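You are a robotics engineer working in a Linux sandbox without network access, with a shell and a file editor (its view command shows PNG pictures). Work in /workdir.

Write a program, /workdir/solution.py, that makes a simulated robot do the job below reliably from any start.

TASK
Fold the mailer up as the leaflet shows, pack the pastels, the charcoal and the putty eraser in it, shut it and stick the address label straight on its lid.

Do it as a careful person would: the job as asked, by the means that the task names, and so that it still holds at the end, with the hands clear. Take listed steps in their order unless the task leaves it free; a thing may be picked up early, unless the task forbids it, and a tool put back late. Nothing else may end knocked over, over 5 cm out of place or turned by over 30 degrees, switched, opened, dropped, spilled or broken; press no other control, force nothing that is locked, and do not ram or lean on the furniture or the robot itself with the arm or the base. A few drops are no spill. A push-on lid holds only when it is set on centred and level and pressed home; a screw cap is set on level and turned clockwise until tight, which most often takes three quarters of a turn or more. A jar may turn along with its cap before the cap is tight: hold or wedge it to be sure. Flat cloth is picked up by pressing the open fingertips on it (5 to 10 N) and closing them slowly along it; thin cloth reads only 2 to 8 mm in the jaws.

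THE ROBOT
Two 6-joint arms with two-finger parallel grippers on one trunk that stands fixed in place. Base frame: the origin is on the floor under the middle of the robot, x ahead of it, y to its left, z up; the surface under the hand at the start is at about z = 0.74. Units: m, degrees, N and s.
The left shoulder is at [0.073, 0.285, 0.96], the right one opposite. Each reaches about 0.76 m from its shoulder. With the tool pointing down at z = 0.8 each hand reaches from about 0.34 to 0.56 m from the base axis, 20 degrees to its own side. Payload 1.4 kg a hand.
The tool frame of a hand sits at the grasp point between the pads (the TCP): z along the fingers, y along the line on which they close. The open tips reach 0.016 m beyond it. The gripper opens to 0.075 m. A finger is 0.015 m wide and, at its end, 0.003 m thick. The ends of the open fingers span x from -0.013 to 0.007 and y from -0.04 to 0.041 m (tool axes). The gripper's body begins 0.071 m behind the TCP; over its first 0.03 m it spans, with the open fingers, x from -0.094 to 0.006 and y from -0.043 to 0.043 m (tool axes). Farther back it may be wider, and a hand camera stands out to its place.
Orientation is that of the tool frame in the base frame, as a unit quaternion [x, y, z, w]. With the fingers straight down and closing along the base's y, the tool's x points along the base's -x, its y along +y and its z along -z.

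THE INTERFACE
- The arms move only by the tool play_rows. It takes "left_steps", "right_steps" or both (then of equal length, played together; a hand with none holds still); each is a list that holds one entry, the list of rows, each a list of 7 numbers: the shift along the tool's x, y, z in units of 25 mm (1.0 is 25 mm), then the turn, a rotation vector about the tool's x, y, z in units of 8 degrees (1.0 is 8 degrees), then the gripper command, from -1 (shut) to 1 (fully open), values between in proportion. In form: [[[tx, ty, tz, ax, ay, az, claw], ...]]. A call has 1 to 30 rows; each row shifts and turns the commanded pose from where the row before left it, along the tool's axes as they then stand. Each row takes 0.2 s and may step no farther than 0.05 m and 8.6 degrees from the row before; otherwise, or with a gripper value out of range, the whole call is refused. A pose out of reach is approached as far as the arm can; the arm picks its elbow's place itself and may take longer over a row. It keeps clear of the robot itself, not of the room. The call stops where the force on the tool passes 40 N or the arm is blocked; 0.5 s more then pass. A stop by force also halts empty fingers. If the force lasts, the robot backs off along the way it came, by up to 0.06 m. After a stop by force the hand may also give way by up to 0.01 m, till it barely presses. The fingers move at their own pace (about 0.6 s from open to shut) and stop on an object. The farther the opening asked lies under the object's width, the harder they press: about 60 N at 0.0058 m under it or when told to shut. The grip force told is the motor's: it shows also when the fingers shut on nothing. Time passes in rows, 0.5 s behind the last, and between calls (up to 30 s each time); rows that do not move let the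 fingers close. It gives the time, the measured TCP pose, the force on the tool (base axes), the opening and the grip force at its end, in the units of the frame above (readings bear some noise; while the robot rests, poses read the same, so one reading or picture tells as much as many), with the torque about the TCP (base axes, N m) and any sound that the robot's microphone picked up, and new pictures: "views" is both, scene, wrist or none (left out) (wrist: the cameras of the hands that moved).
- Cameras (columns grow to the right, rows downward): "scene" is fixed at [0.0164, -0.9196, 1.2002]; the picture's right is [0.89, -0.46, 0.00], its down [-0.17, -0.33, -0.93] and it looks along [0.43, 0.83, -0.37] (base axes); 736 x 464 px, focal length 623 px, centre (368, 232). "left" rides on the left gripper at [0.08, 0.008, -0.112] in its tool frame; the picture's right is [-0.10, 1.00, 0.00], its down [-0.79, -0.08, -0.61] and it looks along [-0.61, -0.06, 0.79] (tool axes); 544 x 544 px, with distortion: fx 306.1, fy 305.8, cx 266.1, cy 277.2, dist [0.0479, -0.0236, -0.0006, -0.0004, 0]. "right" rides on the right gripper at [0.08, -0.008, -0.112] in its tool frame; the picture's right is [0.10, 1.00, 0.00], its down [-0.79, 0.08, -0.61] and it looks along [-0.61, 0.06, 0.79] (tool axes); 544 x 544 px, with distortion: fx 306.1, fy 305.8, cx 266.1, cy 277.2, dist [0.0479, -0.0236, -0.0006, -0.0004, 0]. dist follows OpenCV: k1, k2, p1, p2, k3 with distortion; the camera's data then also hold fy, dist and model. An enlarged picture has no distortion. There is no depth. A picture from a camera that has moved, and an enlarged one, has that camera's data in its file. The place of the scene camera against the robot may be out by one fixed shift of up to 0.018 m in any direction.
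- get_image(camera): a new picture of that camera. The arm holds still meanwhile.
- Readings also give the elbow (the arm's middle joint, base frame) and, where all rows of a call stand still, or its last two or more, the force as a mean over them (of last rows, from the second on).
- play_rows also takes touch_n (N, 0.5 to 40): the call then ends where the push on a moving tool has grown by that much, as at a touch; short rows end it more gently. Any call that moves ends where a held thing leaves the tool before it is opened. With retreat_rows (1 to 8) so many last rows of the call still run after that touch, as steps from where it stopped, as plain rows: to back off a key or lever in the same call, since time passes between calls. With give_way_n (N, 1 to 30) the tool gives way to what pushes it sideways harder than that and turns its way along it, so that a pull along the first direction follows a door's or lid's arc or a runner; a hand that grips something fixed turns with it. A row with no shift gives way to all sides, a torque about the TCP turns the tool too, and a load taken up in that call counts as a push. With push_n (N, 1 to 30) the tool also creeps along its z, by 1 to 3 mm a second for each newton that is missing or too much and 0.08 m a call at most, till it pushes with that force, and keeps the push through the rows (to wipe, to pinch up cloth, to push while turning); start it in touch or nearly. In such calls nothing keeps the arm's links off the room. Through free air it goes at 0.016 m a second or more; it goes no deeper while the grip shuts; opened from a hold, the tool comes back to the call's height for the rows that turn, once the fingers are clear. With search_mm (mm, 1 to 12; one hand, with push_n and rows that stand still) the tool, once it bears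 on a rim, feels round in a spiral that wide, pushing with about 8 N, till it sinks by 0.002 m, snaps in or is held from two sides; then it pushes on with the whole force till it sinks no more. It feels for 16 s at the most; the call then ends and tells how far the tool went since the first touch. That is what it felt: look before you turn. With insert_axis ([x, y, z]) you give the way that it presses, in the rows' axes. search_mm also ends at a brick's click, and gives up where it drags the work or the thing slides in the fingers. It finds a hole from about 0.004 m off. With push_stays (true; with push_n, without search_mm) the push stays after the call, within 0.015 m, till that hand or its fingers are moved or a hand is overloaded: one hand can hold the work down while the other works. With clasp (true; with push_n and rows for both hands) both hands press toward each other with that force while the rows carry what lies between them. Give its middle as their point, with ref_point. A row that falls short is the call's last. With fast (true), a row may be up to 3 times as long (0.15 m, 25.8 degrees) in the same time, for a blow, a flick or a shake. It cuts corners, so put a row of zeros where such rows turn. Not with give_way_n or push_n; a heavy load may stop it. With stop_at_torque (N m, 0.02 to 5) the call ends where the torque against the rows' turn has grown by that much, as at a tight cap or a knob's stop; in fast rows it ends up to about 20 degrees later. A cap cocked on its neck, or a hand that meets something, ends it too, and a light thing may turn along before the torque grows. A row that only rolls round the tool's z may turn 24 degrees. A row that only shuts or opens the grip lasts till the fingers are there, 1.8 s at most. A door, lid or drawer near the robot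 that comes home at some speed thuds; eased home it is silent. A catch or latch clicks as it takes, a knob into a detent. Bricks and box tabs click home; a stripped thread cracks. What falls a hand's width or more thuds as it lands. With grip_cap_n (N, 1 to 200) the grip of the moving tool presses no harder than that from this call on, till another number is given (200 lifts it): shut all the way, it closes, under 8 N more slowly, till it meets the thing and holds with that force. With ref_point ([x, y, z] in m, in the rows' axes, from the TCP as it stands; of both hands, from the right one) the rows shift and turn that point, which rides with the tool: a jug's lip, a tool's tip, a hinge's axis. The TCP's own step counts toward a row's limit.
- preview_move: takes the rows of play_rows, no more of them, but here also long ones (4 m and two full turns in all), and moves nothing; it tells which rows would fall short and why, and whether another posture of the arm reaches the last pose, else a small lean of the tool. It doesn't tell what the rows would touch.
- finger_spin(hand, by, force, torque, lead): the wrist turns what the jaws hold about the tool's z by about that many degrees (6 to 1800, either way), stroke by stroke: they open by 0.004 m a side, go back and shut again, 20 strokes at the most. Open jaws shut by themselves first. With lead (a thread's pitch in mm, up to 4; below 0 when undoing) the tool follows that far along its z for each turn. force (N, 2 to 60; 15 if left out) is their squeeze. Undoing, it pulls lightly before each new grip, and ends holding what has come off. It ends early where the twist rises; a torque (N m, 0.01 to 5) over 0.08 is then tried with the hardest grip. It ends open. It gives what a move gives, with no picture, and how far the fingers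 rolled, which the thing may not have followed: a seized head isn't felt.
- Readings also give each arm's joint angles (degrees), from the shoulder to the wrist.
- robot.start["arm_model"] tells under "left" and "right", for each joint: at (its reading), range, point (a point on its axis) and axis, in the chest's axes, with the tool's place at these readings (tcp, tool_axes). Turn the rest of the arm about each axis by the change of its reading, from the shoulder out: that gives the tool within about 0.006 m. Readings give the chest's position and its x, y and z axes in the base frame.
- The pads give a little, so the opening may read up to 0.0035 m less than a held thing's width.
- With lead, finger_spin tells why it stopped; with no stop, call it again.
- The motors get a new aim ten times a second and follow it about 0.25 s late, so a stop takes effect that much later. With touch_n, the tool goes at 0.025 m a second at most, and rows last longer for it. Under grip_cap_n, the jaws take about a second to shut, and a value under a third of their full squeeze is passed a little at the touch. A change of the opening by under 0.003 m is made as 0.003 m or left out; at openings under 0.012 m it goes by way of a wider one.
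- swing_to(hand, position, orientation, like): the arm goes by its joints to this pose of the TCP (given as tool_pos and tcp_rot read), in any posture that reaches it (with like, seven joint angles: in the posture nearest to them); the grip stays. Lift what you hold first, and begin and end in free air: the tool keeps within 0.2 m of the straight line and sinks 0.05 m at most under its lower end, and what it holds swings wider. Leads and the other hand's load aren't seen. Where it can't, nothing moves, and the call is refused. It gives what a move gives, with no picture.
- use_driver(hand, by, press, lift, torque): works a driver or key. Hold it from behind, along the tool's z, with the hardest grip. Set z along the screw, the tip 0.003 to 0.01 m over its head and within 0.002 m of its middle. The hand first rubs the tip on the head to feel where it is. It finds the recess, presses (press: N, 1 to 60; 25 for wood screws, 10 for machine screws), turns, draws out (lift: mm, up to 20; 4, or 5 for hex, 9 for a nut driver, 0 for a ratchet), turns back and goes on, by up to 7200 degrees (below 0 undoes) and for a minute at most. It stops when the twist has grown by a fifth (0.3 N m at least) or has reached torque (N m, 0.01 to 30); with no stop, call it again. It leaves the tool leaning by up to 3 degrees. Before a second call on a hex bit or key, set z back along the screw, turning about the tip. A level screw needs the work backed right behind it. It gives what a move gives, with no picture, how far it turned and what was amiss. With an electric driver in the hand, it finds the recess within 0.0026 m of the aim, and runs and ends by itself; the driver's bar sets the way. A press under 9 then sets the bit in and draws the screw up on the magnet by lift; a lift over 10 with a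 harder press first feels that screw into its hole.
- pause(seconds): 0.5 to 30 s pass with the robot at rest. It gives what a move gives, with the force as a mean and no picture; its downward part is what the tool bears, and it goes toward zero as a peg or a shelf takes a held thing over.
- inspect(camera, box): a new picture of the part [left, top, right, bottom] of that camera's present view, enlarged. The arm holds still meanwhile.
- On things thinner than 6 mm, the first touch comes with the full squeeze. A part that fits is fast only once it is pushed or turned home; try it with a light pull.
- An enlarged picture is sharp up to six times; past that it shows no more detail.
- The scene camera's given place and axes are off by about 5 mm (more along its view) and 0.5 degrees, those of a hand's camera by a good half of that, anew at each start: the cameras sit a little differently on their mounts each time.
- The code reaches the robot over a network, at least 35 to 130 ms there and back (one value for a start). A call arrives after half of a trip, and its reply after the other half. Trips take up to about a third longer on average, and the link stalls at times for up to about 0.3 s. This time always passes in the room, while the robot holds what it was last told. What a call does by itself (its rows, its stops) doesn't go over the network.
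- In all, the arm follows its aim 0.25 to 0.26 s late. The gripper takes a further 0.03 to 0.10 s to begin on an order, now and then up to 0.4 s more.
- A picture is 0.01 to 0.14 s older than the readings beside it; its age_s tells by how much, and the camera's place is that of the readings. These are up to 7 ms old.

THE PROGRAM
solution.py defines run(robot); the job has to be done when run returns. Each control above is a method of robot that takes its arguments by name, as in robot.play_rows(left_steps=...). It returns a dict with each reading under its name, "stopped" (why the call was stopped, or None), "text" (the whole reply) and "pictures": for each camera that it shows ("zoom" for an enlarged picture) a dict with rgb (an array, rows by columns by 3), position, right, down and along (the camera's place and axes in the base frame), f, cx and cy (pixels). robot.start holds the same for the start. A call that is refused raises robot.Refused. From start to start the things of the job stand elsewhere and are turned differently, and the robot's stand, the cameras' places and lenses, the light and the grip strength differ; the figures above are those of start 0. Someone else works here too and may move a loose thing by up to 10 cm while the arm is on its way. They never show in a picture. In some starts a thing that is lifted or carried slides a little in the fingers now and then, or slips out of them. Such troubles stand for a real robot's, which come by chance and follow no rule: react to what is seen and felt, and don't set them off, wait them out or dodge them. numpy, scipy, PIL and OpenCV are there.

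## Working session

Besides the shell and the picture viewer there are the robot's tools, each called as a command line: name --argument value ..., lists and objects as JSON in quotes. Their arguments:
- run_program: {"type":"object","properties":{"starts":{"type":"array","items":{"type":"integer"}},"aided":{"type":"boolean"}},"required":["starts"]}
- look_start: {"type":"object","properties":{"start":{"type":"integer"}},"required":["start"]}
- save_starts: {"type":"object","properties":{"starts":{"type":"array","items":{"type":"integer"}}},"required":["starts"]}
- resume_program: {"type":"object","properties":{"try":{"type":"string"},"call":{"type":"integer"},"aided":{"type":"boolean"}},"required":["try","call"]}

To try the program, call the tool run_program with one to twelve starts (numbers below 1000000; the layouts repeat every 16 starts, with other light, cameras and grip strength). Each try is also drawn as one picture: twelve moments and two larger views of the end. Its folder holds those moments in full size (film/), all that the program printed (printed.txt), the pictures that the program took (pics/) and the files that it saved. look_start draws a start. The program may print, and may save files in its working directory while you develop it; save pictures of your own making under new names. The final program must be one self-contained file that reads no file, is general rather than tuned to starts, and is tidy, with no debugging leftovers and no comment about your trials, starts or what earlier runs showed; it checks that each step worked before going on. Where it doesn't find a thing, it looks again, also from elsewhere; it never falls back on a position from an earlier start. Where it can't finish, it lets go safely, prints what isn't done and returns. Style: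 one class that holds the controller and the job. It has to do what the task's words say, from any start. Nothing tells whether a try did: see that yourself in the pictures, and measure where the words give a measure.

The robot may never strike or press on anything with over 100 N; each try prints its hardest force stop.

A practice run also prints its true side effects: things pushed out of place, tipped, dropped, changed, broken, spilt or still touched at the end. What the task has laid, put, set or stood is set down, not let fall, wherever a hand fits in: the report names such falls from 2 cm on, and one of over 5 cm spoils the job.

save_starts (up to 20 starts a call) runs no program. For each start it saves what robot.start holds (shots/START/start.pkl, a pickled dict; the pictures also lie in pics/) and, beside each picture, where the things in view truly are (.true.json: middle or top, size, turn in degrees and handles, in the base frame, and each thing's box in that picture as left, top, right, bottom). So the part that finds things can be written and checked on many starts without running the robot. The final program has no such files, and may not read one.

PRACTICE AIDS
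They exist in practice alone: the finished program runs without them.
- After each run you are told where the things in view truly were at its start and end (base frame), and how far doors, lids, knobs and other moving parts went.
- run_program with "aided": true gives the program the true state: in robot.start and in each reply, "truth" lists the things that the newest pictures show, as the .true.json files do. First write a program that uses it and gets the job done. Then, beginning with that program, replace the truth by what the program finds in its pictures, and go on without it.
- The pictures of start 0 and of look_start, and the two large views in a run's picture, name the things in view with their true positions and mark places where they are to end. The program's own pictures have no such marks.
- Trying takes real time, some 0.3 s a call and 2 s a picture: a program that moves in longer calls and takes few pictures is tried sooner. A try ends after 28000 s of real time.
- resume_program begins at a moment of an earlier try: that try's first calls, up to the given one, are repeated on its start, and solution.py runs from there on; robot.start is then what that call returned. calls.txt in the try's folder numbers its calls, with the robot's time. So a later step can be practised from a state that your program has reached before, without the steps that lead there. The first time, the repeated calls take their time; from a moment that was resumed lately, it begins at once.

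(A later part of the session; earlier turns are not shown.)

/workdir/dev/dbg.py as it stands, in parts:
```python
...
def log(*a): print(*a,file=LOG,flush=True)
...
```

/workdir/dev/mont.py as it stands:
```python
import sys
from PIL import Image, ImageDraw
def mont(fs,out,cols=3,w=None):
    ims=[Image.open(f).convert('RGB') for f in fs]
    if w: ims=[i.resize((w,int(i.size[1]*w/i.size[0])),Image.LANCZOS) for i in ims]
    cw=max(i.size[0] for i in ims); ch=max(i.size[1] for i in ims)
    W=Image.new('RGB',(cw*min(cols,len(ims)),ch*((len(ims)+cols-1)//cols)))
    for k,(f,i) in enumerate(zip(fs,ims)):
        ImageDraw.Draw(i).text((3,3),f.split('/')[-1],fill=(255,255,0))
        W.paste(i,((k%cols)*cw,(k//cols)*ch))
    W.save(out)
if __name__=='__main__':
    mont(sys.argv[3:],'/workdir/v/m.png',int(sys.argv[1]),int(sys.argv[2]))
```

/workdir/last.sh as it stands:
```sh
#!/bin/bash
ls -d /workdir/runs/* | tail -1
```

```bash
cd /workdir; cat > z.sh <<'E'
#!/bin/bash
cd /workdir; D=$(./last.sh); echo $D; cat $D/log.txt; F=$(ls $D/pics/*zoom.png 2>/dev/null); [ -n "$F" ] && python3 dev/mont.py ${1:-2} ${2:-600} $F
E
chmod +x z.sh; ./z.sh
```

```text
/workdir/runs/008_start13
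16 hold l tip [-61.4   6.4   2.6] cmd-tip [ 1.4  3.6 -9.6] rot [ 0.7 -0.  -0.8] F [-2.3 -2.3 16.3] gap 0.0 M(0.376,0.023,0.741,-99.0,t0) 
17 above r tip [  50.8 -139.6    6.3] cmd-tip [-0.8  2.6  1.7] rot [ 0.9 -0.   0.4] F [2.9 0.6 1.8] gap 75.0 M(0.376,0.023,0.741,-99.0,t0) 
18 down r tip [  50.2 -139.1   -1.9] cmd-tip [-0.2  2.1  0.4] rot [ 0.7 -0.2  0.2] F [ 0.2 -1.3  2.8] gap 75.0 M(0.376,0.023,0.741,-99.0,t0) 
19 snap M(0.376,0.023,0.741,-99.0,t0) 
CK edge call 19 t 29.4
20  r tip [  51.1 -132.4   -2.1] cmd-tip [-1.1  2.4  0.6] rot [0.7 0.  0.3] F [ 3.6 -1.   1.8] gap 75.0 M(0.376,0.023,0.741,-99.0,t0) 
21  r tip [  50.9 -128.9   -1.7] cmd-tip [-0.9  4.9  0.2] rot [1.  0.  0.6] F [ 4.3 -3.1  1.6] gap 75.0 M(0.376,0.023,0.741,-99.0,t0) 
22  r tip [  51.4 -127.6   -1.5] cmd-tip [-1.4 11.6  0.5] rot [2.6 0.1 0.5] F [ 4.  -5.3  1.8] gap 75.0 M(0.376,0.023,0.741,-99.0,t0) 
23  r tip [  51.6 -127.3   -0.2] cmd-tip [-1.6 11.3  4.2] rot [2.5 0.3 0.3] F [-1.2 -3.9 -3.1] gap 75.0 M(0.376,0.023,0.741,-99.0,t0) front=1
24  r tip [  52.1 -127.     4.1] cmd-tip [-2.1 11.   4.9] rot [2.7 0.4 0.3] F [-0.1 -3.  -5.2] gap 75.0 M(0.377,0.023,0.741,-98.0,t0) front=4
25  r tip [  52.3 -119.    11.2] cmd-tip [-2.3  5.   3.8] rot [1.1 0.4 0.3] F [-0.8 -0.  -3.3] gap 75.0 M(0.377,0.022,0.741,-98.0,t0) front=1
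26  r tip [  48.8 -112.1   22. ] cmd-tip [1.2 2.1 3. ] rot [ 0.7 -0.3  0.2] F [ 0.3 -0.6 -2. ] gap 75.0 M(0.377,0.022,0.741,-98.0,t0) front=1
27 snap M(0.377,0.022,0.741,-98.0,t0) front=1
```

View /workdir/v/m.png

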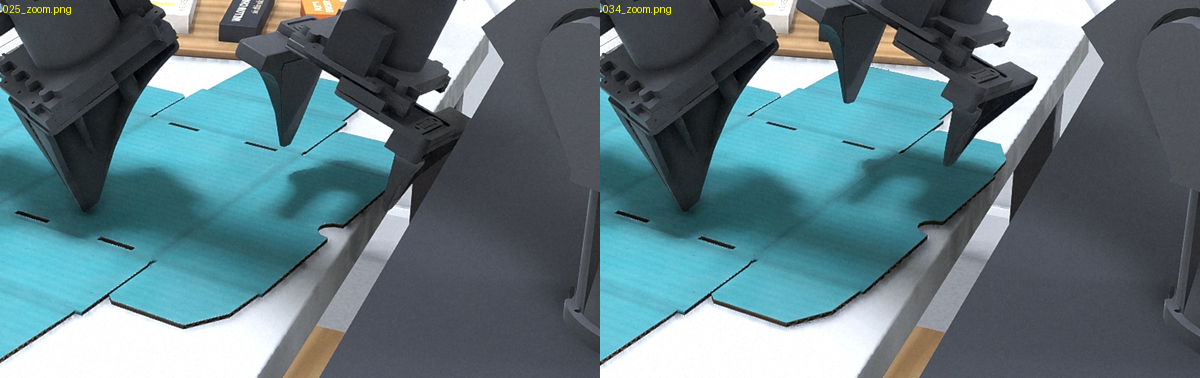

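```bash
cd /workdir && ls dev runs | head -80
```

```text
dev:
cal1.pkl
cal1.py
cal2.py
cal3.py
cal4.py
ctl.py
dbg.py
e.py
geo.py
geo1.py
geo2.npy
geo2.py
lib0.py
mont.py
poses.npy
vis0.py

runs:
002_start0
003_start11
004_start11
005_start11
005_start15
005_start6
006_start7
007_start13
008_start13
```

```bash
cd /workdir && cat dev/geo.py
```

```text
from types import SimpleNamespace

import cv2
import numpy as np
from scipy.spatial.transform import Rotation

HANDS = ("left", "right")
TABLE = 0.74
CARD = 0.0015
TIP = 0.016
MM = 0.001


# ---------------------------------------------------------------- geometry

def turn(axis, degrees):
    return cv2.Rodrigues(np.array(axis, float) * np.radians(degrees))[0]


def rz(degrees):
    return turn((0, 0, 1), degrees)


def pose(p=(0, 0, 0), R=np.eye(3)):
    T = np.eye(4)
    T[:3, :3], T[:3, 3] = R, p
    return T


def inv(T):
    return pose(-T[:3, :3].T @ T[:3, 3], T[:3, :3].T)


def apply(T, points):
    return np.asarray(points, float) @ T[:3, :3].T + T[:3, 3]


def twist(v):
    return pose(v[:3], cv2.Rodrigues(np.array(v[3:6], float))[0])


def untwist(T):
    return np.r_[T[:3, 3], Rotation.from_matrix(T[:3, :3]).as_rotvec()]


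def unit(v):
    v = np.asarray(v, float)
    return v / (np.linalg.norm(v, axis=-1, keepdims=True) + 1e-12)


def flat_pose(x, y, yaw, z=TABLE):
    return pose((x, y, z), rz(yaw))


def yaw_of(T):
    return np.degrees(np.arctan2(T[1, 0], T[0, 0]))


def aim(along, camera):
    """Tool orientation with the fingers `along` and the camera's side toward `camera`."""
    z = unit(along)
    x = unit(np.asarray(camera, float) - z * (z @ camera))
    return np.column_stack([x, np.cross(z, x), z])


def hand_at(point, R, local=(0, 0, TIP)):
    """Tool pose that puts the tool's point `local` on `point`."""
    return pose(np.asarray(point, float) - R @ np.asarray(local, float), R)


def blend(A, B, u):
    w = Rotation.from_matrix(A[:3, :3].T @ B[:3, :3]).as_rotvec()
    return pose(A[:3, 3] + u * (B[:3, 3] - A[:3, 3]), A[:3, :3] @ cv2.Rodrigues(w * u)[0])


def shifted(T, by):
    return pose(T[:3, 3] + by, T[:3, :3])


def inside(polygon, points):
    a, b = polygon, np.roll(polygon, -1, 0)
    x, y = points[:, :1], points[:, 1:2]
    crossing = (b[:, 0] - a[:, 0]) * (y - a[:, 1]) / (b[:, 1] - a[:, 1] + 1e-12) + a[:, 0]
    return (((a[:, 1] > y) != (b[:, 1] > y)) & (x < crossing)).sum(1) % 2 == 1


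def outline(polygon, step):
    """Points along an anticlockwise polygon, with their outward normals."""
    points, normals = [], []
    for a, b in zip(polygon, np.roll(polygon, -1, 0)):
        length, along = np.linalg.norm(b - a), unit(b - a)
        n = int(round((length - 2 * MM) / step))
        for i in range(n):
            points.append(a + along * (MM + (length - 2 * MM) * (i + 0.5) / n))
            normals.append((along[1], -along[0]))
    return np.array(points), np.array(normals)


# ---------------------------------------------------------------- the mailer
# Its frame lies on the table under the middle of its floor: y toward the lid,
# x to the right as seen from the front wall. A crease angle is 0 when flat.

def build_panels():
    def mirrored(half):
        return half + [(-x, y) for x, y in half[::-1]]

    ear = [(95, 61.5), (145.5, 61.5), (149.1, 65), (149.1, 111.6), (123.5, 125.6), (95, 127.3)]
    wing = [(87.1, 131.5), (97, 133.5), (107, 137.3), (117, 143.8), (127, 152.6), (137.8, 165.2),
            (148.2, 180.2), (148.2, 215.7), (87.1, 237)]
    inner = [(176, -56), (244, -53.2), (244, -42), (245, -41), (245, -21), (244, -20)]
    parts = {
        "base": (None, (0, 0), (1, 0), mirrored([(98.3, -59), (98.3, 59)])),
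        "front": ("base", (0, -59), (-1, 0),
                  mirrored([(0, -118), (8, -121.3), (11.2, -129.3), (95, -129.3), (95, -59)])[:-1]),
        "back": ("base", (0, 59), (1, 0), mirrored([(95, 59), (95, 129), (87.3, 129), (87.3, 130.1)])),
        "lid": ("back", (0, 130.1), (1, 0), mirrored([(87.3, 130.1), (87.3, 244.3)])),
        "tuck": ("lid", (0, 244.3), (1, 0),
                 mirrored([(82.2, 244.3), (82.1, 287), (79.6, 297.2), (73.2, 304.4), (66, 307.7), (58, 308.4)])),
    }
    for side, tag in ((1, "R"), (-1, "L")):
        for name, parent, x, shape in (
                ("fear", "front", 95, [(x, -y) for x, y in ear]),
                ("bear", "back", 95, ear),
                ("outer", "base", 98.3, [(98.3, -60.2), (169.3, -60.2), (169.3, 60.2), (98.3, 60.2)]),
                ("top", "outer" + tag, 169.3, [(169.3, -56.2), (176, -56), (176, 56), (169.3, 56.2)]),
                ("inner", "top" + tag, 176, inner + [(x, -y) for x, y in inner[::-1]]),
                ("wing", "lid", 87.1, wing)):
            parts[name + tag] = (parent, (side * x, 0), (0, -side), [(side * u, v) for u, v in shape])
    panels = {}
    for name, (parent, pivot, axis, shape) in parts.items():
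        shape = np.array(shape, float) * MM
        if cv2.contourArea(shape.astype("f4"), oriented=True) < 0:
            shape = shape[::-1]
        panels[name] = SimpleNamespace(parent=parent, shape=shape, axis=np.array([*axis, 0.0]),
                                       pivot=np.array([pivot[0] * MM, pivot[1] * MM, CARD / 2]))
    return panels


PANELS = build_panels()
SLOTS = [np.array([(sx * x, sy * y) for x, y in ((89, 18.7), (93.6, 18.7), (93.6, 42.9), (89, 42.9))][::-sx * sy]) * MM
         for sx in (1, -1) for sy in (1, -1)]


def panel_poses(angles):
    poses = {"base": np.eye(4)}
    for name, panel in PANELS.items():
        if panel.parent:
            R = turn(panel.axis, angles.get(name, 0.0))
            poses[name] = poses[panel.parent] @ pose(panel.pivot - R @ panel.pivot, R)
    return poses


def blank_edges():
    """Points on the rim of the flat blank and of its slots, with tangents and outward directions."""
    points, normals = [], []
    for panel in PANELS.values():
        p, n = outline(panel.shape, 5 * MM)
        free = ~np.any([inside(other.shape, p + n * d * MM) for other in PANELS.values() for d in (0.5, 5)], 0)
        points.append(p[free])
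        normals.append(n[free])
    for slot in SLOTS:
        p, n = outline(slot, 2.5 * MM)
        points.append(p)
        normals.append(n)
    p, n = np.vstack(points), np.vstack(normals)
    zero = np.zeros(len(p))
    return np.c_[p, zero + CARD], np.c_[-n[:, 1], n[:, 0], zero], np.c_[n, zero]


BLANK = blank_edges()


# ---------------------------------------------------------------- the hand

MOUNTS = {hand: pose((0.0795, 0.0072 * s, -0.1125), Rotation.from_matrix(np.transpose(
    [(-0.098 * s, 0.995, 0), (-0.787, -0.0775 * s, -0.612), (-0.609, -0.06 * s, 0.791)])).as_matrix())
    for hand, s in (("left", 1), ("right", -1))}
FINGER_HULLS = [np.array(hull) * MM for hull in (
    [(7, 0, 16), (7, 2, 16), (-7.5, 0, 16), (7, 6, -13), (-35, 0, -25), (7, 0, -30)],
    [(7, 6, -13), (7, 0, -13), (-35, 0, -25), (7, 26, -62), (7, 27, -82), (7, 0, -82), (-92, 0, -62), (-92, 25, -72)])]
PALM_HULL = np.array([(x, y, z) for x in (7, -70) for y in (-47, 47) for z in (-74, -125)]) * MM


def hand_hulls(gap):
    return [(hull + (0, gap / 2, 0)) * (1, s, 1) for hull in FINGER_HULLS for s in (1, -1)] + [PALM_HULL]


def finger_edges(gap):
    """Points on the fingers' outline as the hand's camera sees it, with tangents and outward directions."""
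    runs = [((7, 2.15, 8), (7, 4.95, -8), (0, 1, 0), 6), ((7, 8.15, -20), (7, 20.6, -50), (0, 1, 0), 6),
            ((4.3, 0.9, 15.5), (4.3, 1.1, 15.5), (0, 0, 1), 3)]
    if gap > 0.05:
        runs.append(((-12.9, 0, 8), (-35.2, 0, -25), (-1, 0, 0), 6))
    rows = [np.array([(a + u * np.subtract(b, a)) * MM + (0, gap / 2, 0), unit(np.subtract(b, a)), out]) * (1, s, 1)
            for s in (1, -1) for a, b, out, n in runs for u in np.linspace(0, 1, n)]
    return tuple(np.transpose(rows, (1, 0, 2)))


# ---------------------------------------------------------------- pictures

def make_view(picture):
    """A picture without distortion and colour cast, with the channels that the finders use."""
    K = np.array([[picture["f"], 0, picture["cx"]], [0, picture.get("fy", picture["f"]), picture["cy"]], [0, 0, 1.0]])
    rgb = np.array(picture["rgb"])
    valid = np.full(rgb.shape[:2], 255, "u1")
    if "dist" in picture:
        rgb, valid = (cv2.undistort(im, K, np.array(picture["dist"], float)) for im in (rgb, valid))
    valid = cv2.erode((valid > 250).astype("u1"), np.ones((5, 5), "u1"), borderValue=0)
    soft = cv2.GaussianBlur(rgb.astype("f4"), (0, 0), 1.5).reshape(-1, 3)
    pale = soft[(np.ptp(soft, axis=1) < 0.3 * soft.max(1)) & (soft.max(1) > 25)]
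    pale = pale[pale[:, 1] >= np.median(pale[:, 1])] if len(pale) > 100 else np.ones((1, 3))
    colour = (rgb / np.median(pale / pale[:, 1:2], 0)).astype("f4")
    chroma = colour[..., 1:].mean(2) - colour[..., 0]
    teal = cv2.GaussianBlur(chroma, (0, 0), 1) / (cv2.GaussianBlur(colour[..., 1], (0, 0), 1) + 12)
    axes = Rotation.from_matrix(np.column_stack([picture[k] for k in ("right", "down", "along")]))
    return SimpleNamespace(K=K, colour=colour, chroma=chroma, teal=teal, grey=colour.mean(2), valid=valid,
                           T=pose(picture["position"], axes.as_matrix()))


def project(view, points):
    return points[:, :2] / np.maximum(points[:, 2:], 1e-3) * view.K[[0, 1], [0, 1]] + view.K[:2, 2]


def sample(image, pixels):
    pixels = np.asarray(pixels, "f4")
    if not len(pixels):
        return np.zeros(pixels.shape[:-1] + image.shape[2:], "f4")
    u, v = (pixels[..., i].reshape(len(pixels), -1) for i in (0, 1))
    return cv2.remap(image.astype("f4"), u, v, cv2.INTER_LINEAR).reshape(pixels.shape[:-1] + image.shape[2:])


def hide(view, hulls, margin):
    """Marks what these convex bodies (camera frame) cover as not to be used."""
    mask = np.zeros_like(view.valid)
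    for hull in hulls:
        hull = hull[hull[:, 2] > 0.015]
        if len(hull) > 2:
            cv2.fillConvexPoly(mask, cv2.convexHull(project(view, hull).astype("i4")), 1)
    view.valid = view.valid & (1 - cv2.dilate(mask, np.ones((2 * margin + 1,) * 2, "u1")))


def edge_pixels(view, T, edges):
    """Pixels of 3-D edge points (T: their frame in the camera's) and the outward normals there."""
    points, tangents, outward = edges
    pixels = project(view, apply(T, points))
    along = project(view, apply(T, points + MM * tangents)) - pixels
    normals = unit(np.c_[along[:, 1], -along[:, 0]])
    side = ((project(view, apply(T, points + MM * outward)) - pixels) * normals).sum(1)
    return pixels, normals * np.where(side < 0, -1, 1)[:, None]


def find_steps(image, pixels, normals, reach, sign):
    """Offset along each normal to the best rise (sign 1), fall (-1) or either (0), and its strength."""
    k = np.arange(-reach - 2, reach + 2.01, 0.5)
    line = pixels[:, None] + k[None, :, None] * normals[:, None]
    across = np.c_[-normals[:, 1], normals[:, 0]][:, None]
    profile = sum(sample(image, line + o * across) for o in (-1.2, 0, 1.2)) / 3
    kernel = np.array([[-1, -2, -2.5, -1.7, 0, 1.7, 2.5, 2, 1]], "f4") / 7.2
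    slope, k = cv2.filter2D(profile, -1, kernel)[:, 3:-3], k[3:-3]
    slope = slope * sign if sign else np.abs(slope)
    mid = slope[:, 1:-1]
    score = np.where((mid >= slope[:, :-2]) & (mid >= slope[:, 2:]), mid * np.exp(-0.5 * (k[1:-1] / reach) ** 2), 0)
    i, rows = score.argmax(1) + 1, np.arange(len(pixels))
    a, b, c = slope[rows, i - 1], slope[rows, i], slope[rows, i + 1]
    return k[i] + np.clip(0.25 * (a - c) / (a - 2 * b + c - 1e-9), -0.25, 0.25), np.where(score.max(1) > 0, b, 0)


def solve(residual, x, prior, spread, scale, sigma=None, rounds=3):
    """Robust least squares with a Gaussian prior; returns the values, their information and the residuals."""
    for _ in range(rounds):
        r = residual(x)
        J = np.column_stack([(residual(x + d) - r) / 1e-3 for d in np.diag(spread * 1e-3)])
        w = 1 / (1 + (r / scale) ** 2) ** 2 / (sigma or 0.6 * scale) ** 2
        H = J.T @ (J * w[:, None]) + np.eye(len(x))
        x = x - spread * np.linalg.solve(H, J.T @ (w * r) + (x - prior) / spread)
    return x, H / np.outer(spread, spread), residual(x)


def table_map(view, z, xs, ys):
    """Pixels of a grid of places at height z."""
    gx, gy = np.meshgrid(xs, ys)
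    points = apply(inv(view.T), np.stack([gx, gy, np.full_like(gx, z)], -1).reshape(-1, 3))
    pixels = project(view, points)
    pixels[points[:, 2] < 0.02] = -9
    return pixels.reshape(*gx.shape, 2)


def find_blank(view):
    """Rough place of the flat blank, and the share of it that the picture confirms."""
    cell = 4 * MM
    xs, ys = np.arange(-0.2, 1.0, cell), np.arange(-0.65, 0.7, cell)
    pixels = table_map(view, TABLE + CARD, xs, ys)
    votes = (np.where(sample(view.teal, pixels) > 0.25, 1, -1) * (sample(view.valid, pixels) > 0.9)).astype("f4")
    found = []
    for yaw in range(-165, -14, 3):
        stencil = np.zeros((170, 170), "u1")
        for panel in PANELS.values():
            corners = panel.shape @ rz(yaw)[:2, :2].T / cell + 85
            cv2.fillPoly(stencil, [np.round(corners * 16).astype("i4")], 1, shift=4)
        _, best, _, (i, j) = cv2.minMaxLoc(cv2.matchTemplate(votes, stencil.astype("f4"), cv2.TM_CCORR))
        found.append((best / stencil.sum(), xs[i + 85], ys[j + 85], yaw))
    share, x, y, yaw = max(found)
    return flat_pose(x, y, yaw), share


def fit_blank(view, mailer):
    """The flat blank's pose in the camera's frame, its information, and the share of its rim that fits."""
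    T0, x = inv(view.T) @ mailer, np.zeros(6)
    spread = np.array([0.02] * 3 + [0.06] * 3)
    for reach in (25, 18, 12, 8, 5, 3, 2, 2):
        T = twist(x) @ T0
        pixels, normals = edge_pixels(view, T, BLANK)
        shown = (apply(T, BLANK[0])[:, 2] > 0.03) & (sample(view.valid, pixels) > 0.99)
        offset, strength = find_steps(view.chroma, pixels, normals, reach, -1)
        goal = pixels + (offset[:, None] + 0.3) * normals
        use = shown & (strength > 5) & (sample(view.valid, goal) > 0.99) & (sample(view.teal, goal - 3 * normals) > 0.2)
        if use.sum() < 60:
            return T, None, 0.0
        x, H, r = solve(lambda x: ((project(view, apply(twist(x) @ T0, BLANK[0][use])) - goal[use]) * normals[use]).sum(1),
                        x, np.zeros(6), spread, reach * (0.4 if reach > 4 else 0.3))
    return twist(x) @ T0, H, (np.abs(r) < 1).sum() / shown.sum()


def fit_mount(hand, views):
    """Where the camera sits on the hand, from the outline of the fingers in its pictures."""
    x, spread = np.zeros(6), np.array([1.6 * MM, 1.6 * MM, 3 * MM, 0.004, 0.004, 0.004])
    for reach in (10, 6, 3, 2):
        marks = []
        for view in views:
            edges = finger_edges(view.gap)
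            pixels, normals = edge_pixels(view, inv(MOUNTS[hand] @ twist(x)), edges)
            offset, strength = find_steps(view.grey, pixels, normals, reach, 1)
            use = strength > 6
            marks.append((edges[0][use], (pixels + offset[:, None] * normals)[use], normals[use]))
        points, goal, normals = (np.vstack(part) for part in zip(*marks))
        x = solve(lambda x: ((project(views[0], apply(inv(MOUNTS[hand] @ twist(x)), points)) - goal) * normals).sum(1),
                  x, np.zeros(6), spread, reach * 0.4)[0]
    return MOUNTS[hand] @ twist(x)


# ---------------------------------------------------------------- the arms

JOINTS = [0, 1, 3, 4, 5, 6]
# An arm's errors: joint offsets, sag per N m of weight (joints 2 to 4), shift and tilt of its foot, shift of its hand.
ERROR_MEAN = np.r_[np.zeros(6), 0, 0.3, 0.38, np.zeros(9)]
ERROR_SPREAD = np.r_[0.8, 0.8, 1.5, 2.5, 2.5, 2.5, 0.04, 0.08, 0.2, [4 * MM] * 3, [0.005] * 3, [0.7 * MM] * 3]
PLAY = np.array([0.11, 0.05, 0, 0, 0.05, 0.05])
LAG = np.array([0.04, 0.2, 0.15, 0.35, 0.45, 0.55])


def make_chain(model, chest):
    axes = unit(np.array(model["axis"])[JOINTS])
    cross = [np.cross(np.eye(3), a) for a in axes]
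    return SimpleNamespace(at=np.array(model["at"])[JOINTS], limits=np.array(model["range"])[JOINTS], axes=axes,
                           points=np.array(model["point"])[JOINTS] + chest, cross=[(K, K @ K) for K in cross],
                           tool=pose(model["tcp"] + chest, Rotation.from_matrix(np.transpose(model["tool_axes"])).as_matrix()))


def forward(chain, q):
    """The tool's pose, and a point on each joint's axis with that axis."""
    R, t, points, axes = np.eye(3), np.zeros(3), [], []
    for angle, point, axis, (K, KK) in zip(np.radians(q - chain.at), chain.points, chain.axes, chain.cross):
        points.append(R @ point + t)
        axes.append(R @ axis)
        R = R + R @ (np.sin(angle) * K + (1 - np.cos(angle)) * KK)
        t = points[-1] - R @ point
    return pose(t, R) @ chain.tool, np.array(points), np.array(axes)


def true_forward(chain, errors, q):
    T, P, A = forward(chain, q)
    masses = np.array([0.9, 0.46, 0.4, 0.7, 1.3])
    places = np.array([(P[2] + P[3]) / 2, (P[3] + P[4]) / 2, P[5], apply(T, (-0.04, 0, -0.1)), (P[1] + P[2]) / 2])
    bent = q + errors[:6]
    for j, part in ((1, slice(0, 5)), (2, slice(0, 4)), (3, slice(1, 4))):
        arm = masses[part] @ (places[part] - P[j])
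        bent[j] -= errors[5 + j] * 9.81 * (A[j, 0] * arm[1] - A[j, 1] * arm[0])
    foot = pose(chain.points[0])
    return foot @ twist(errors[9:15]) @ inv(foot) @ forward(chain, bent)[0] @ pose(errors[15:18])


def inverse(chain, errors, goal, q):
    """Joint readings that bring the hand to `goal`, and how many degrees they stay within the joints' ends."""
    q = np.array(q, float)
    for _ in range(25):
        T = true_forward(chain, errors, q)
        miss = np.r_[goal[:3, 3] - T[:3, 3], 0.2 * cv2.Rodrigues(goal[:3, :3] @ T[:3, :3].T)[0].ravel()]
        if np.linalg.norm(miss) < 5e-5:
            return q, min((q - chain.limits[:, 0]).min(), (chain.limits[:, 1] - q).min())
        T, P, A = forward(chain, q)
        J = np.vstack([np.cross(A, T[:3, 3] - P).T, 0.2 * A.T])
        step = np.degrees(np.linalg.solve(J.T @ J + 1e-5 * np.eye(6), J.T @ miss))
        q += step * min(1, 25 / np.abs(step).max())
        q[2] = max(q[2], 1)
    return q, -99
```

```bash
cd /workdir && cat dev/ctl.py dev/dbg.py dev/e.py; cat mk.sh z.sh last.sh
```

```text
class Unfinished(Exception):
    pass


class Job:
    def __init__(self, robot):
        self.robot = robot
        self.reply = robot.start
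        chest = np.array(robot.start["chest position"])
        self.chain = {h: make_chain(robot.start["arm_model"][h], chest) for h in HANDS}
        self.errors = {h: ERROR_MEAN.copy() for h in HANDS}
        self.mount = dict(MOUNTS)
        self.command = {h: self.read_pose(h) for h in HANDS}
        self.aimed = {h: self.joints(h) for h in HANDS}
        self.heading = {h: np.zeros(6) for h in HANDS}
        self.claw = {h: 1.0 for h in HANDS}
        self.goal = {h: self.hand(h) for h in HANDS}
        self.mailer = None
        self.angles = {}

    # ------------------------------------------------------------ readings

    def joints(self, h):
        return np.array(self.reply[h + "_joint angles"])[JOINTS]

    def read_pose(self, h):
        return pose(self.reply[h + "_tool_pos"], Rotation.from_quat(self.reply[h + "_tcp_rot"]).as_matrix())

    def gap(self, h):
        return self.reply[h + "_finger_gap"]

    def force(self, h):
        return np.array(self.reply[h + "_wrist_force"])

    def hand(self, h):
        """Where the hand truly is."""
        q, chain = self.joints(h), self.chain[h]
        return self.read_pose(h) @ inv(forward(chain, q)[0]) @ true_forward(chain, self.errors[h], q - PLAY * self.heading[h])

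    def take(self, reply):
        before = {h: self.joints(h) for h in HANDS}
        self.reply = reply
        for h in HANDS:
            self.heading[h] = np.clip(self.heading[h] + (self.joints(h) - before[h]) / 0.15 * (
                np.abs(self.joints(h) - before[h]) > 0.15), -1, 1)

    # ------------------------------------------------------------ motion

    def rows_to(self, h, goals, claws):
        rows = []
        for goal, claw in zip(goals, claws):
            if goal is not self.goal[h]:
                q, margin = inverse(self.chain[h], self.errors[h], goal, self.aimed[h])
                if margin < 0.5:
                    raise Unfinished(f"the {h} hand can't reach {np.round(goal[:3, 3], 3)}: {np.round(q)}")
                T = forward(self.chain[h], q)[0]
                step = untwist(inv(self.command[h]) @ T)
                self.command[h], self.aimed[h], self.goal[h] = T, q, goal
            else:
                step = np.zeros(6)
            rows.append([*(step[:3] / 0.025).tolist(), *(np.degrees(step[3:]) / 8).tolist(), float(claw)])
            self.claw[h] = claw
        return rows

    def move(self, left=None, right=None, speed=0.15, rest=0, claw=None, **options):
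        """Takes each hand through its list of poses; lists of equal length are played in step."""
        paths = {h: [p] if isinstance(p, np.ndarray) else list(p) for h, p in zip(HANDS, (left, right)) if p is not None}
        legs = max(map(len, paths.values()))
        paths = {h: [self.goal[h]] + p + p[-1:] * (legs - len(p)) for h, p in paths.items()}
        goals = {h: [] for h in paths}
        for i in range(legs):
            steps = [untwist(inv(p[i]) @ p[i + 1]) for p in paths.values()]
            n = max(max(np.linalg.norm(s[:3]) / (0.2 * speed), np.degrees(np.linalg.norm(s[3:])) / 7.5) for s in steps)
            n = max(1, int(np.ceil(n - 1e-6)))
            for h, p in paths.items():
                goals[h] += [p[i] if p[i] is p[i + 1] else blend(p[i], p[i + 1], k / n) for k in range(1, n)] + [p[i + 1]]
        rows = {}
        for h, g in goals.items():
            g += g[-1:] * rest
            rows[h] = self.rows_to(h, g, [(claw or {}).get(h, self.claw[h])] * len(g))
        return self.play(rows, **options)

    def play(self, rows, **options):
        count = len(next(iter(rows.values())))
        for i in range(0, count, 30):
            self.take(self.robot.play_rows(**{h + "_steps": [r[i:i + 30]] for h, r in rows.items()}, **options))
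            if self.reply["stopped"] or "out of reach" in self.reply["text"]:
                for h in rows:
                    self.resync(h)
                return False
        return True

    def resync(self, h):
        self.command[h], self.aimed[h], self.goal[h] = self.read_pose(h), self.joints(h), self.hand(h)

    def swing(self, h, goal):
        q, margin = inverse(self.chain[h], self.errors[h], goal, self.aimed[h])
        if margin < 0.5:
            raise Unfinished(f"the {h} hand can't reach {np.round(goal[:3, 3], 3)}: {np.round(q)}")
        T = forward(self.chain[h], q)[0]
        self.take(self.robot.swing_to(hand=h, position=T[:3, 3].tolist(), like=np.insert(q, 2, 0).tolist(),
                                      orientation=Rotation.from_matrix(T[:3, :3]).as_quat().tolist()))
        self.command[h], self.aimed[h], self.goal[h] = T, q, goal

    def jaws(self, h, opening, **options):
        self.move(**{h: self.goal[h]}, claw={h: float(np.clip(opening / 0.0375 - 1, -1, 1))}, **options)

    def settle(self, h, goal, within=1.0 * MM, tries=3, local=(0, 0, TIP)):
        """Shifts the command until the fingertips rest at `goal`."""
        for _ in range(tries):
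            miss = apply(goal, local) - apply(self.hand(h), local)
            if np.linalg.norm(miss) < within:
                break
            self.move(**{h: shifted(self.goal[h], miss)}, rest=1)

    def margin(self, h, poses):
        q, least = self.aimed[h], 99
        for T in poses:
            q, m = inverse(self.chain[h], self.errors[h], T, q)
            least = min(least, m)
        return least

    # ------------------------------------------------------------ seeing

    def look(self, h):
        view = make_view(self.robot.get_image(camera=h)["pictures"][h])
        view.hand, view.gap, view.q = h, self.gap(h), self.joints(h) - PLAY * self.heading[h]
        view.slip = view.T @ inv(MOUNTS[h]) @ inv(forward(self.chain[h], self.joints(h))[0])
        view.T = view.slip @ true_forward(self.chain[h], self.errors[h], view.q) @ self.mount[h]
        hide(view, [apply(inv(self.mount[h]), hull) for hull in hand_hulls(view.gap)], 6)
        other = HANDS[h == "left"]
        hide(view, [apply(inv(view.T) @ self.hand(other), hull) for hull in hand_hulls(self.gap(other))], 8)
        return view

    def calibrate(self, views):
        """Fits the arms' errors and the blank's place to the pictures of the flat blank."""
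        n = len(ERROR_MEAN)
        for h in HANDS:
            own = [v for v in views if v.hand == h]
            if own:
                self.mount[h] = fit_mount(h, own)
        noise = np.diag(np.array([0.4 * MM] * 3 + [0.002] * 3) ** 2)
        roots = [np.linalg.inv(np.linalg.cholesky(9 * np.linalg.inv(v.information) + noise)) for v in views]

        def residual(x):
            parts = []
            for v, root in zip(views, roots):
                errors = x[:n] if v.hand == "left" else x[n:2 * n]
                camera = v.slip @ true_forward(self.chain[v.hand], errors, v.q) @ self.mount[v.hand]
                parts.append(root @ untwist(inv(camera) @ flat_pose(*x[-3:]) @ inv(v.blank)))
            return np.concatenate(parts)

        seen = views[-1].T @ views[-1].blank
        place = [seen[0, 3], seen[1, 3], yaw_of(seen)]
        x = np.r_[self.errors["left"], self.errors["right"], place]
        prior, spread = np.r_[ERROR_MEAN, ERROR_MEAN, place], np.r_[ERROR_SPREAD, ERROR_SPREAD, 0.1, 0.1, 20]
        for scale in (200, 20, 4):
            x, _, r = solve(residual, x, prior, spread, scale, sigma=1, rounds=2)
        self.errors, self.mailer = {"left": x[:n], "right": x[n:2 * n]}, flat_pose(*x[-3:])
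        for h in HANDS:
            self.goal[h] = true_forward(self.chain[h], self.errors[h], self.aimed[h])
        return np.abs(r).reshape(-1, 6).max(1)

import pickle, os, time, traceback, glob
np.set_printoptions(precision=3, suppress=True, linewidth=200)
LOG=open('log.txt','w')
def log(*a): print(*a,file=LOG,flush=True)
SHORT={'front wall':'front','back wall':'back','lid':'lid','tuck flap':'tuck'}
for _s,_t in(('left','L'),('right','R')):
    for _a,_b in(('front ear','fear'),('back ear','bear'),('outer wall','outer'),('wall top','top'),('inner wall','inner'),('lid wing','wing')): SHORT[f'{_s} {_a}']=_b+_t
class Counted:
    def __init__(s,robot,n=0): s.r=robot; s.n=n; s.start=robot.start; s.Refused=robot.Refused; s.truth=robot.start.get('truth',[])
    def __getattr__(s,k):
        def f(**kw):
            s.n+=1
            r=getattr(s.r,k)(**kw)
            if 'truth' in r: s.truth=r['truth']
            if k!='preview_move':
                ex=[l for l in r['text'].split('\n') if not l.startswith(('left_','right_','chest','t:','left joints','right joints','taken')) and 'times; it has' not in l and l.strip()]
                if ex or r['stopped']: log('   #',s.n,k,r['stopped'] or '',' | '.join(ex)[:260])
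            return r
        return f
class Dbg(Job):
    def ck(s,tag):
        d={k:v for k,v in s.__dict__.items() if k!='robot'}; d['reply']={k:v for k,v in s.reply.items() if k!='pictures'}
        pickle.dump((s.robot.n,d),open(f'ck_{tag}.pkl','wb')); log('CK',tag,'call',s.robot.n,'t',s.reply['t']); print('CK',tag,s.robot.n)
    def ang(s):
        return {SHORT[t['name'][7:]]:t['now'] for t in s.robot.truth if 'moves' in t and t['name'][7:] in SHORT}
    def tm(s):
        for t in s.robot.truth:
            if t['name']=='mailer': return t
    def tr(s):
        m=s.tm(); return (f"M({m['centre'][0]},{m['centre'][1]},{m['centre'][2]},{m['yaw']},t{m['tilt']}) " if m else '')+' '.join(f'{k}={v:.0f}' for k,v in sorted(s.ang().items()) if abs(v)>0.4)
    def show(s,h,tag='',local=(0,0,TIP)):
        T=s.hand(h); M=inv(s.mailer); p=apply(M@T,local)*1000; g=apply(M@s.goal[h],local)*1000
        log(s.robot.n,tag,h[0],'tip',np.round(p,1),'cmd-tip',np.round(g-p,1),'rot',np.round(np.degrees(untwist(M@s.goal[h]@inv(T)@s.mailer)[3:]),1),'F',np.round(M[:3,:3]@s.force(h),1),'gap %.1f'%(s.gap(h)*1000),s.tr())
    def snap(s,at=(0,0,0.04),w=0.16):
        sc=s.scene; v=apply(s.mailer,at)-sc['position']; z=v@sc['along']; c=np.array([v@sc['right'],v@sc['down']])/z*sc['f']+[sc['cx'],sc['cy']]; k=w*sc['f']/z
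        s.robot.inspect(camera='scene',box=[int(max(0,c[0]-k*1.58)),int(max(0,c[1]-k)),int(min(736,c[0]+k*1.58)),int(min(464,c[1]+k))]); log(s.robot.n,'snap',s.tr())
def begin(robot,ck=None):
    if ck is None:
        j=Dbg(Counted(robot)); j.scene={k:v for k,v in robot.start['pictures']['scene'].items() if k!='rgb'}; return j
    n,d=pickle.load(open(glob.glob(f'/workdir/runs/{ck[0]}*/ck_{ck[1]}.pkl')[0],'rb')); j=Dbg.__new__(Dbg); j.__dict__.update(d); j.robot=Counted(robot,n); return j
def run(robot):
    try: exp(robot)
    except Exception: log(traceback.format_exc()); print(traceback.format_exc()[-400:])
def calib(j):
    views=[]
    def see(h):
        v=j.look(h); M,share=find_blank(v); v.blank,v.information,fit=fit_blank(v,M); log(h,'share %.2f fit %.2f'%(share,fit))
        if fit>0.7: views.append(v)
    D=aim((0,0,-1),(-1,0,0))
    j.swing('right',pose((0.3,-0.33,0.97),D))
    j.swing('left',pose((0.29,0.07,0.97),D)); j.move(left=j.goal['left'],rest=1); see('left'); j.calibrate(views)
    for h,s in(('left',1),('right',-1)):
        c=j.mailer[:3,3]
        for az,lean,side,d,g in((0,0,0,0.28,1),(-80,0,-25,0.24,1),(-45,25,0,0.2,1),(20,-10,20,0.24,-1)):
            R=rz(az*s)@turn((0,1,0),-lean)@turn((1,0,0),side*s)@D
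            T=hand_at(c+(0.02,0.02*s,0),R,np.array([0.08,0,-0.112])+d*np.array([-0.45,0,0.89]))
            m=j.margin(h,[blend(j.goal[h],T,u) for u in np.linspace(0,1,6)])
            if m<3: log('skip',m); continue
            j.move(**{h:T},claw={h:g},rest=2,speed=0.2); see(h)
        j.move(**{h:pose((0.3,0.3*s,0.95),D)},speed=0.2)
    r=j.calibrate(views); log('res',r); log(j.mailer[:3,3],yaw_of(j.mailer)); log(j.errors)
def ori(az,tx=0,ty=0):
    "mailer-frame orientation: camera side toward azimuth az, then top leaned by tx toward +x, ty toward +y"
    z=-unit([np.tan(np.radians(tx)),np.tan(np.radians(ty)),1]); ax=np.cross((0,0,-1),z); n=np.linalg.norm(ax)
    R=aim((0,0,-1),(np.cos(np.radians(az)),np.sin(np.radians(az)),0))
    return (turn(ax/n,np.degrees(np.arcsin(n))) if n>1e-9 else np.eye(3))@R
def at(j,p,R,local=(0,0,TIP)): return j.mailer@hand_at(np.array(p,float)*MM,R,local)
def exp(robot):
    j=begin(robot,('007','cal'))
    RL=ori(150,-25,15)
    j.move(left=[at(j,(-60,10,80),RL),at(j,(-60,10,10),RL)],claw={'left':-1},rest=1); j.move(left=at(j,(-60,10,-7),RL)); j.show('left','hold')
    RR=ori(0,10,-20); f=(0,0.0375,TIP)
    s=np.sign(-RR[1,1]); f=(0,0.0375*s,TIP)
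    j.move(right=[at(j,(50,-137,80),RR,f),at(j,(50,-137,8),RR,f)],claw={'right':1},rest=2); j.show('right','above',f)
    j.move(right=at(j,(50,-137,-1.5),RR,f),rest=1); j.show('right','down',f)
    j.snap((20,-100,20)*np.array(MM),0.12); j.ck('edge')
    for y,z in((-130,-1.5),(-124,-1.5),(-116,-1),(-116,4),(-116,9),(-114,15),(-110,25)):
        j.move(right=at(j,(50,y,z),RR,f),speed=0.03); j.show('right','',f)
    j.snap((20,-100,20)*np.array(MM),0.12)
#!/bin/bash
cd /workdir; cat "$@" > solution.py; python3 -m py_compile solution.py && echo built
#!/bin/bash
cd /workdir; D=$(./last.sh); echo $D; cat $D/log.txt; F=$(ls $D/pics/*zoom.png 2>/dev/null); [ -n "$F" ] && python3 dev/mont.py ${1:-2} ${2:-600} $F
#!/bin/bash
ls -d /workdir/runs/* | tail -1
```

```bash
cd /workdir && ls start0/pics; python3 -c "
import json
d=json.load(open('shots/13/pics/000_scene.true.json'))
for t in d if isinstance(d,list) else d['things']: print(t)
" 2>/dev/null || ls shots/13 shots/13/pics
```

```text
000_left.json
000_left.png
000_right.json
000_right.png
000_scene.json
000_scene.png
{'name': 'mailer', 'centre': [0.376, 0.023, 0.741], 'size': [0.196, 0.118, 0.003], 'yaw': -99.0, 'tilt': 0, 'foot_top_z': [0.74, 0.743], 'box': [338, 280, 482, 348]}
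{'name': 'pastels', 'centre': [0.502, -0.299, 0.757], 'size': [0.1, 0.052, 0.018], 'yaw': -73.0, 'tilt': 0, 'foot_top_z': [0.748, 0.766], 'box': [401, 217, 433, 242]}
{'name': 'mailer inside', 'top': [0.38, 0.023, 0.743], 'size': [0.152, 0.091], 'yaw': -99.0}
{'name': 'charcoal', 'centre': [0.429, -0.317, 0.756], 'size': [0.125, 0.032, 0.016], 'yaw': -79.0, 'tilt': 0, 'foot_top_z': [0.748, 0.764], 'box': [443, 219, 469, 247]}
{'name': 'putty eraser', 'centre': [0.369, -0.342, 0.756], 'size': [0.046, 0.034, 0.016], 'yaw': -68.0, 'tilt': 0, 'foot_top_z': [0.748, 0.764], 'box': [481, 225, 501, 241]}
{'name': 'label', 'centre': [0.398, 0.38, 0.815], 'size': [0.076, 0.114, 0.0], 'yaw': -90.0, 'tilt': 0, 'foot_top_z': [0.814, 0.816], 'box': [166, 344, 316, 411]}
{'name': 'mailer front wall', 'centre': [0.283, 0.038, 0.741], 'moves': 'turns', 'axis': [0.16, 0.99, 0.0], 'pivot': [0.318, 0.032, 0.741], 'now': 0.0, 'shut_open': [90.0, 0.0], 'box': [413, 298, 526, 364]}
{'name': 'mailer right inner wall', 'centre': [0.343, -0.185, 0.741], 'handles': [[0.339, -0.212, 0.741]], 'moves': 'turns', 'axis': [-0.99, 0.16, 0.0], 'pivot': [0.348, -0.151, 0.741], 'now': 0.0, 'shut_open': [90.0, 0.0], 'box': [440, 256, 517, 282]}
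{'name': 'mailer right wall top', 'centre': [0.349, -0.147, 0.741], 'moves': 'turns', 'axis': [-0.99, 0.16, 0.0], 'pivot': [0.349, -0.144, 0.741], 'now': 0.0, 'shut_open': [90.0, 0.0], 'box': [438, 266, 501, 282]}
{'name': 'mailer left front ear', 'centre': [0.303, 0.158, 0.741], 'handles': [[0.31, 0.177, 0.741]], 'moves': 'turns', 'axis': [0.99, -0.16, 0.0], 'pivot': [0.297, 0.132, 0.741], 'now': -0.0, 'shut_open': [90.0, 0.0], 'box': [392, 347, 461, 379]}
{'name': 'mailer right outer wall', 'centre': [0.355, -0.109, 0.741], 'moves': 'turns', 'axis': [-0.99, 0.16, 0.0], 'pivot': [0.36, -0.074, 0.741], 'now': -0.0, 'shut_open': [90.0, 0.0], 'box': [414, 267, 502, 298]}
{'name': 'mailer right front ear', 'centre': [0.265, -0.082, 0.741], 'handles': [[0.265, -0.103, 0.741]], 'moves': 'turns', 'axis': [-0.99, 0.16, 0.0], 'pivot': [0.267, -0.056, 0.741], 'now': -0.0, 'shut_open': [90.0, 0.0], 'box': [483, 287, 531, 309]}
{'name': 'picking board', 'centre': [0.439, -0.315, 0.744], 'size': [0.17, 0.22, 0.008], 'yaw': -76.0, 'tilt': 0, 'foot_top_z': [0.74, 0.748], 'box': [386, 221, 510, 258]}
{'name': 'mailer left outer wall', 'centre': [0.397, 0.156, 0.741], 'moves': 'turns', 'axis': [0.99, -0.16, 0.0], 'pivot': [0.391, 0.12, 0.741], 'now': -0.0, 'shut_open': [90.0, 0.0], 'box': [301, 323, 412, 372]}
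{'name': 'mailer right back ear', 'centre': [0.449, -0.111, 0.741], 'handles': [[0.442, -0.131, 0.741]], 'moves': 'turns', 'axis': [-0.99, 0.16, 0.0], 'pivot': [0.455, -0.085, 0.741], 'now': 0.0, 'shut_open': [90.0, 0.0], 'box': [378, 264, 427, 280]}
{'name': 'mailer left wall top', 'centre': [0.403, 0.194, 0.741], 'moves': 'turns', 'axis': [0.99, -0.16, 0.0], 'pivot': [0.402, 0.19, 0.741], 'now': 0.0, 'shut_open': [90.0, 0.0], 'box': [301, 343, 377, 373]}
```

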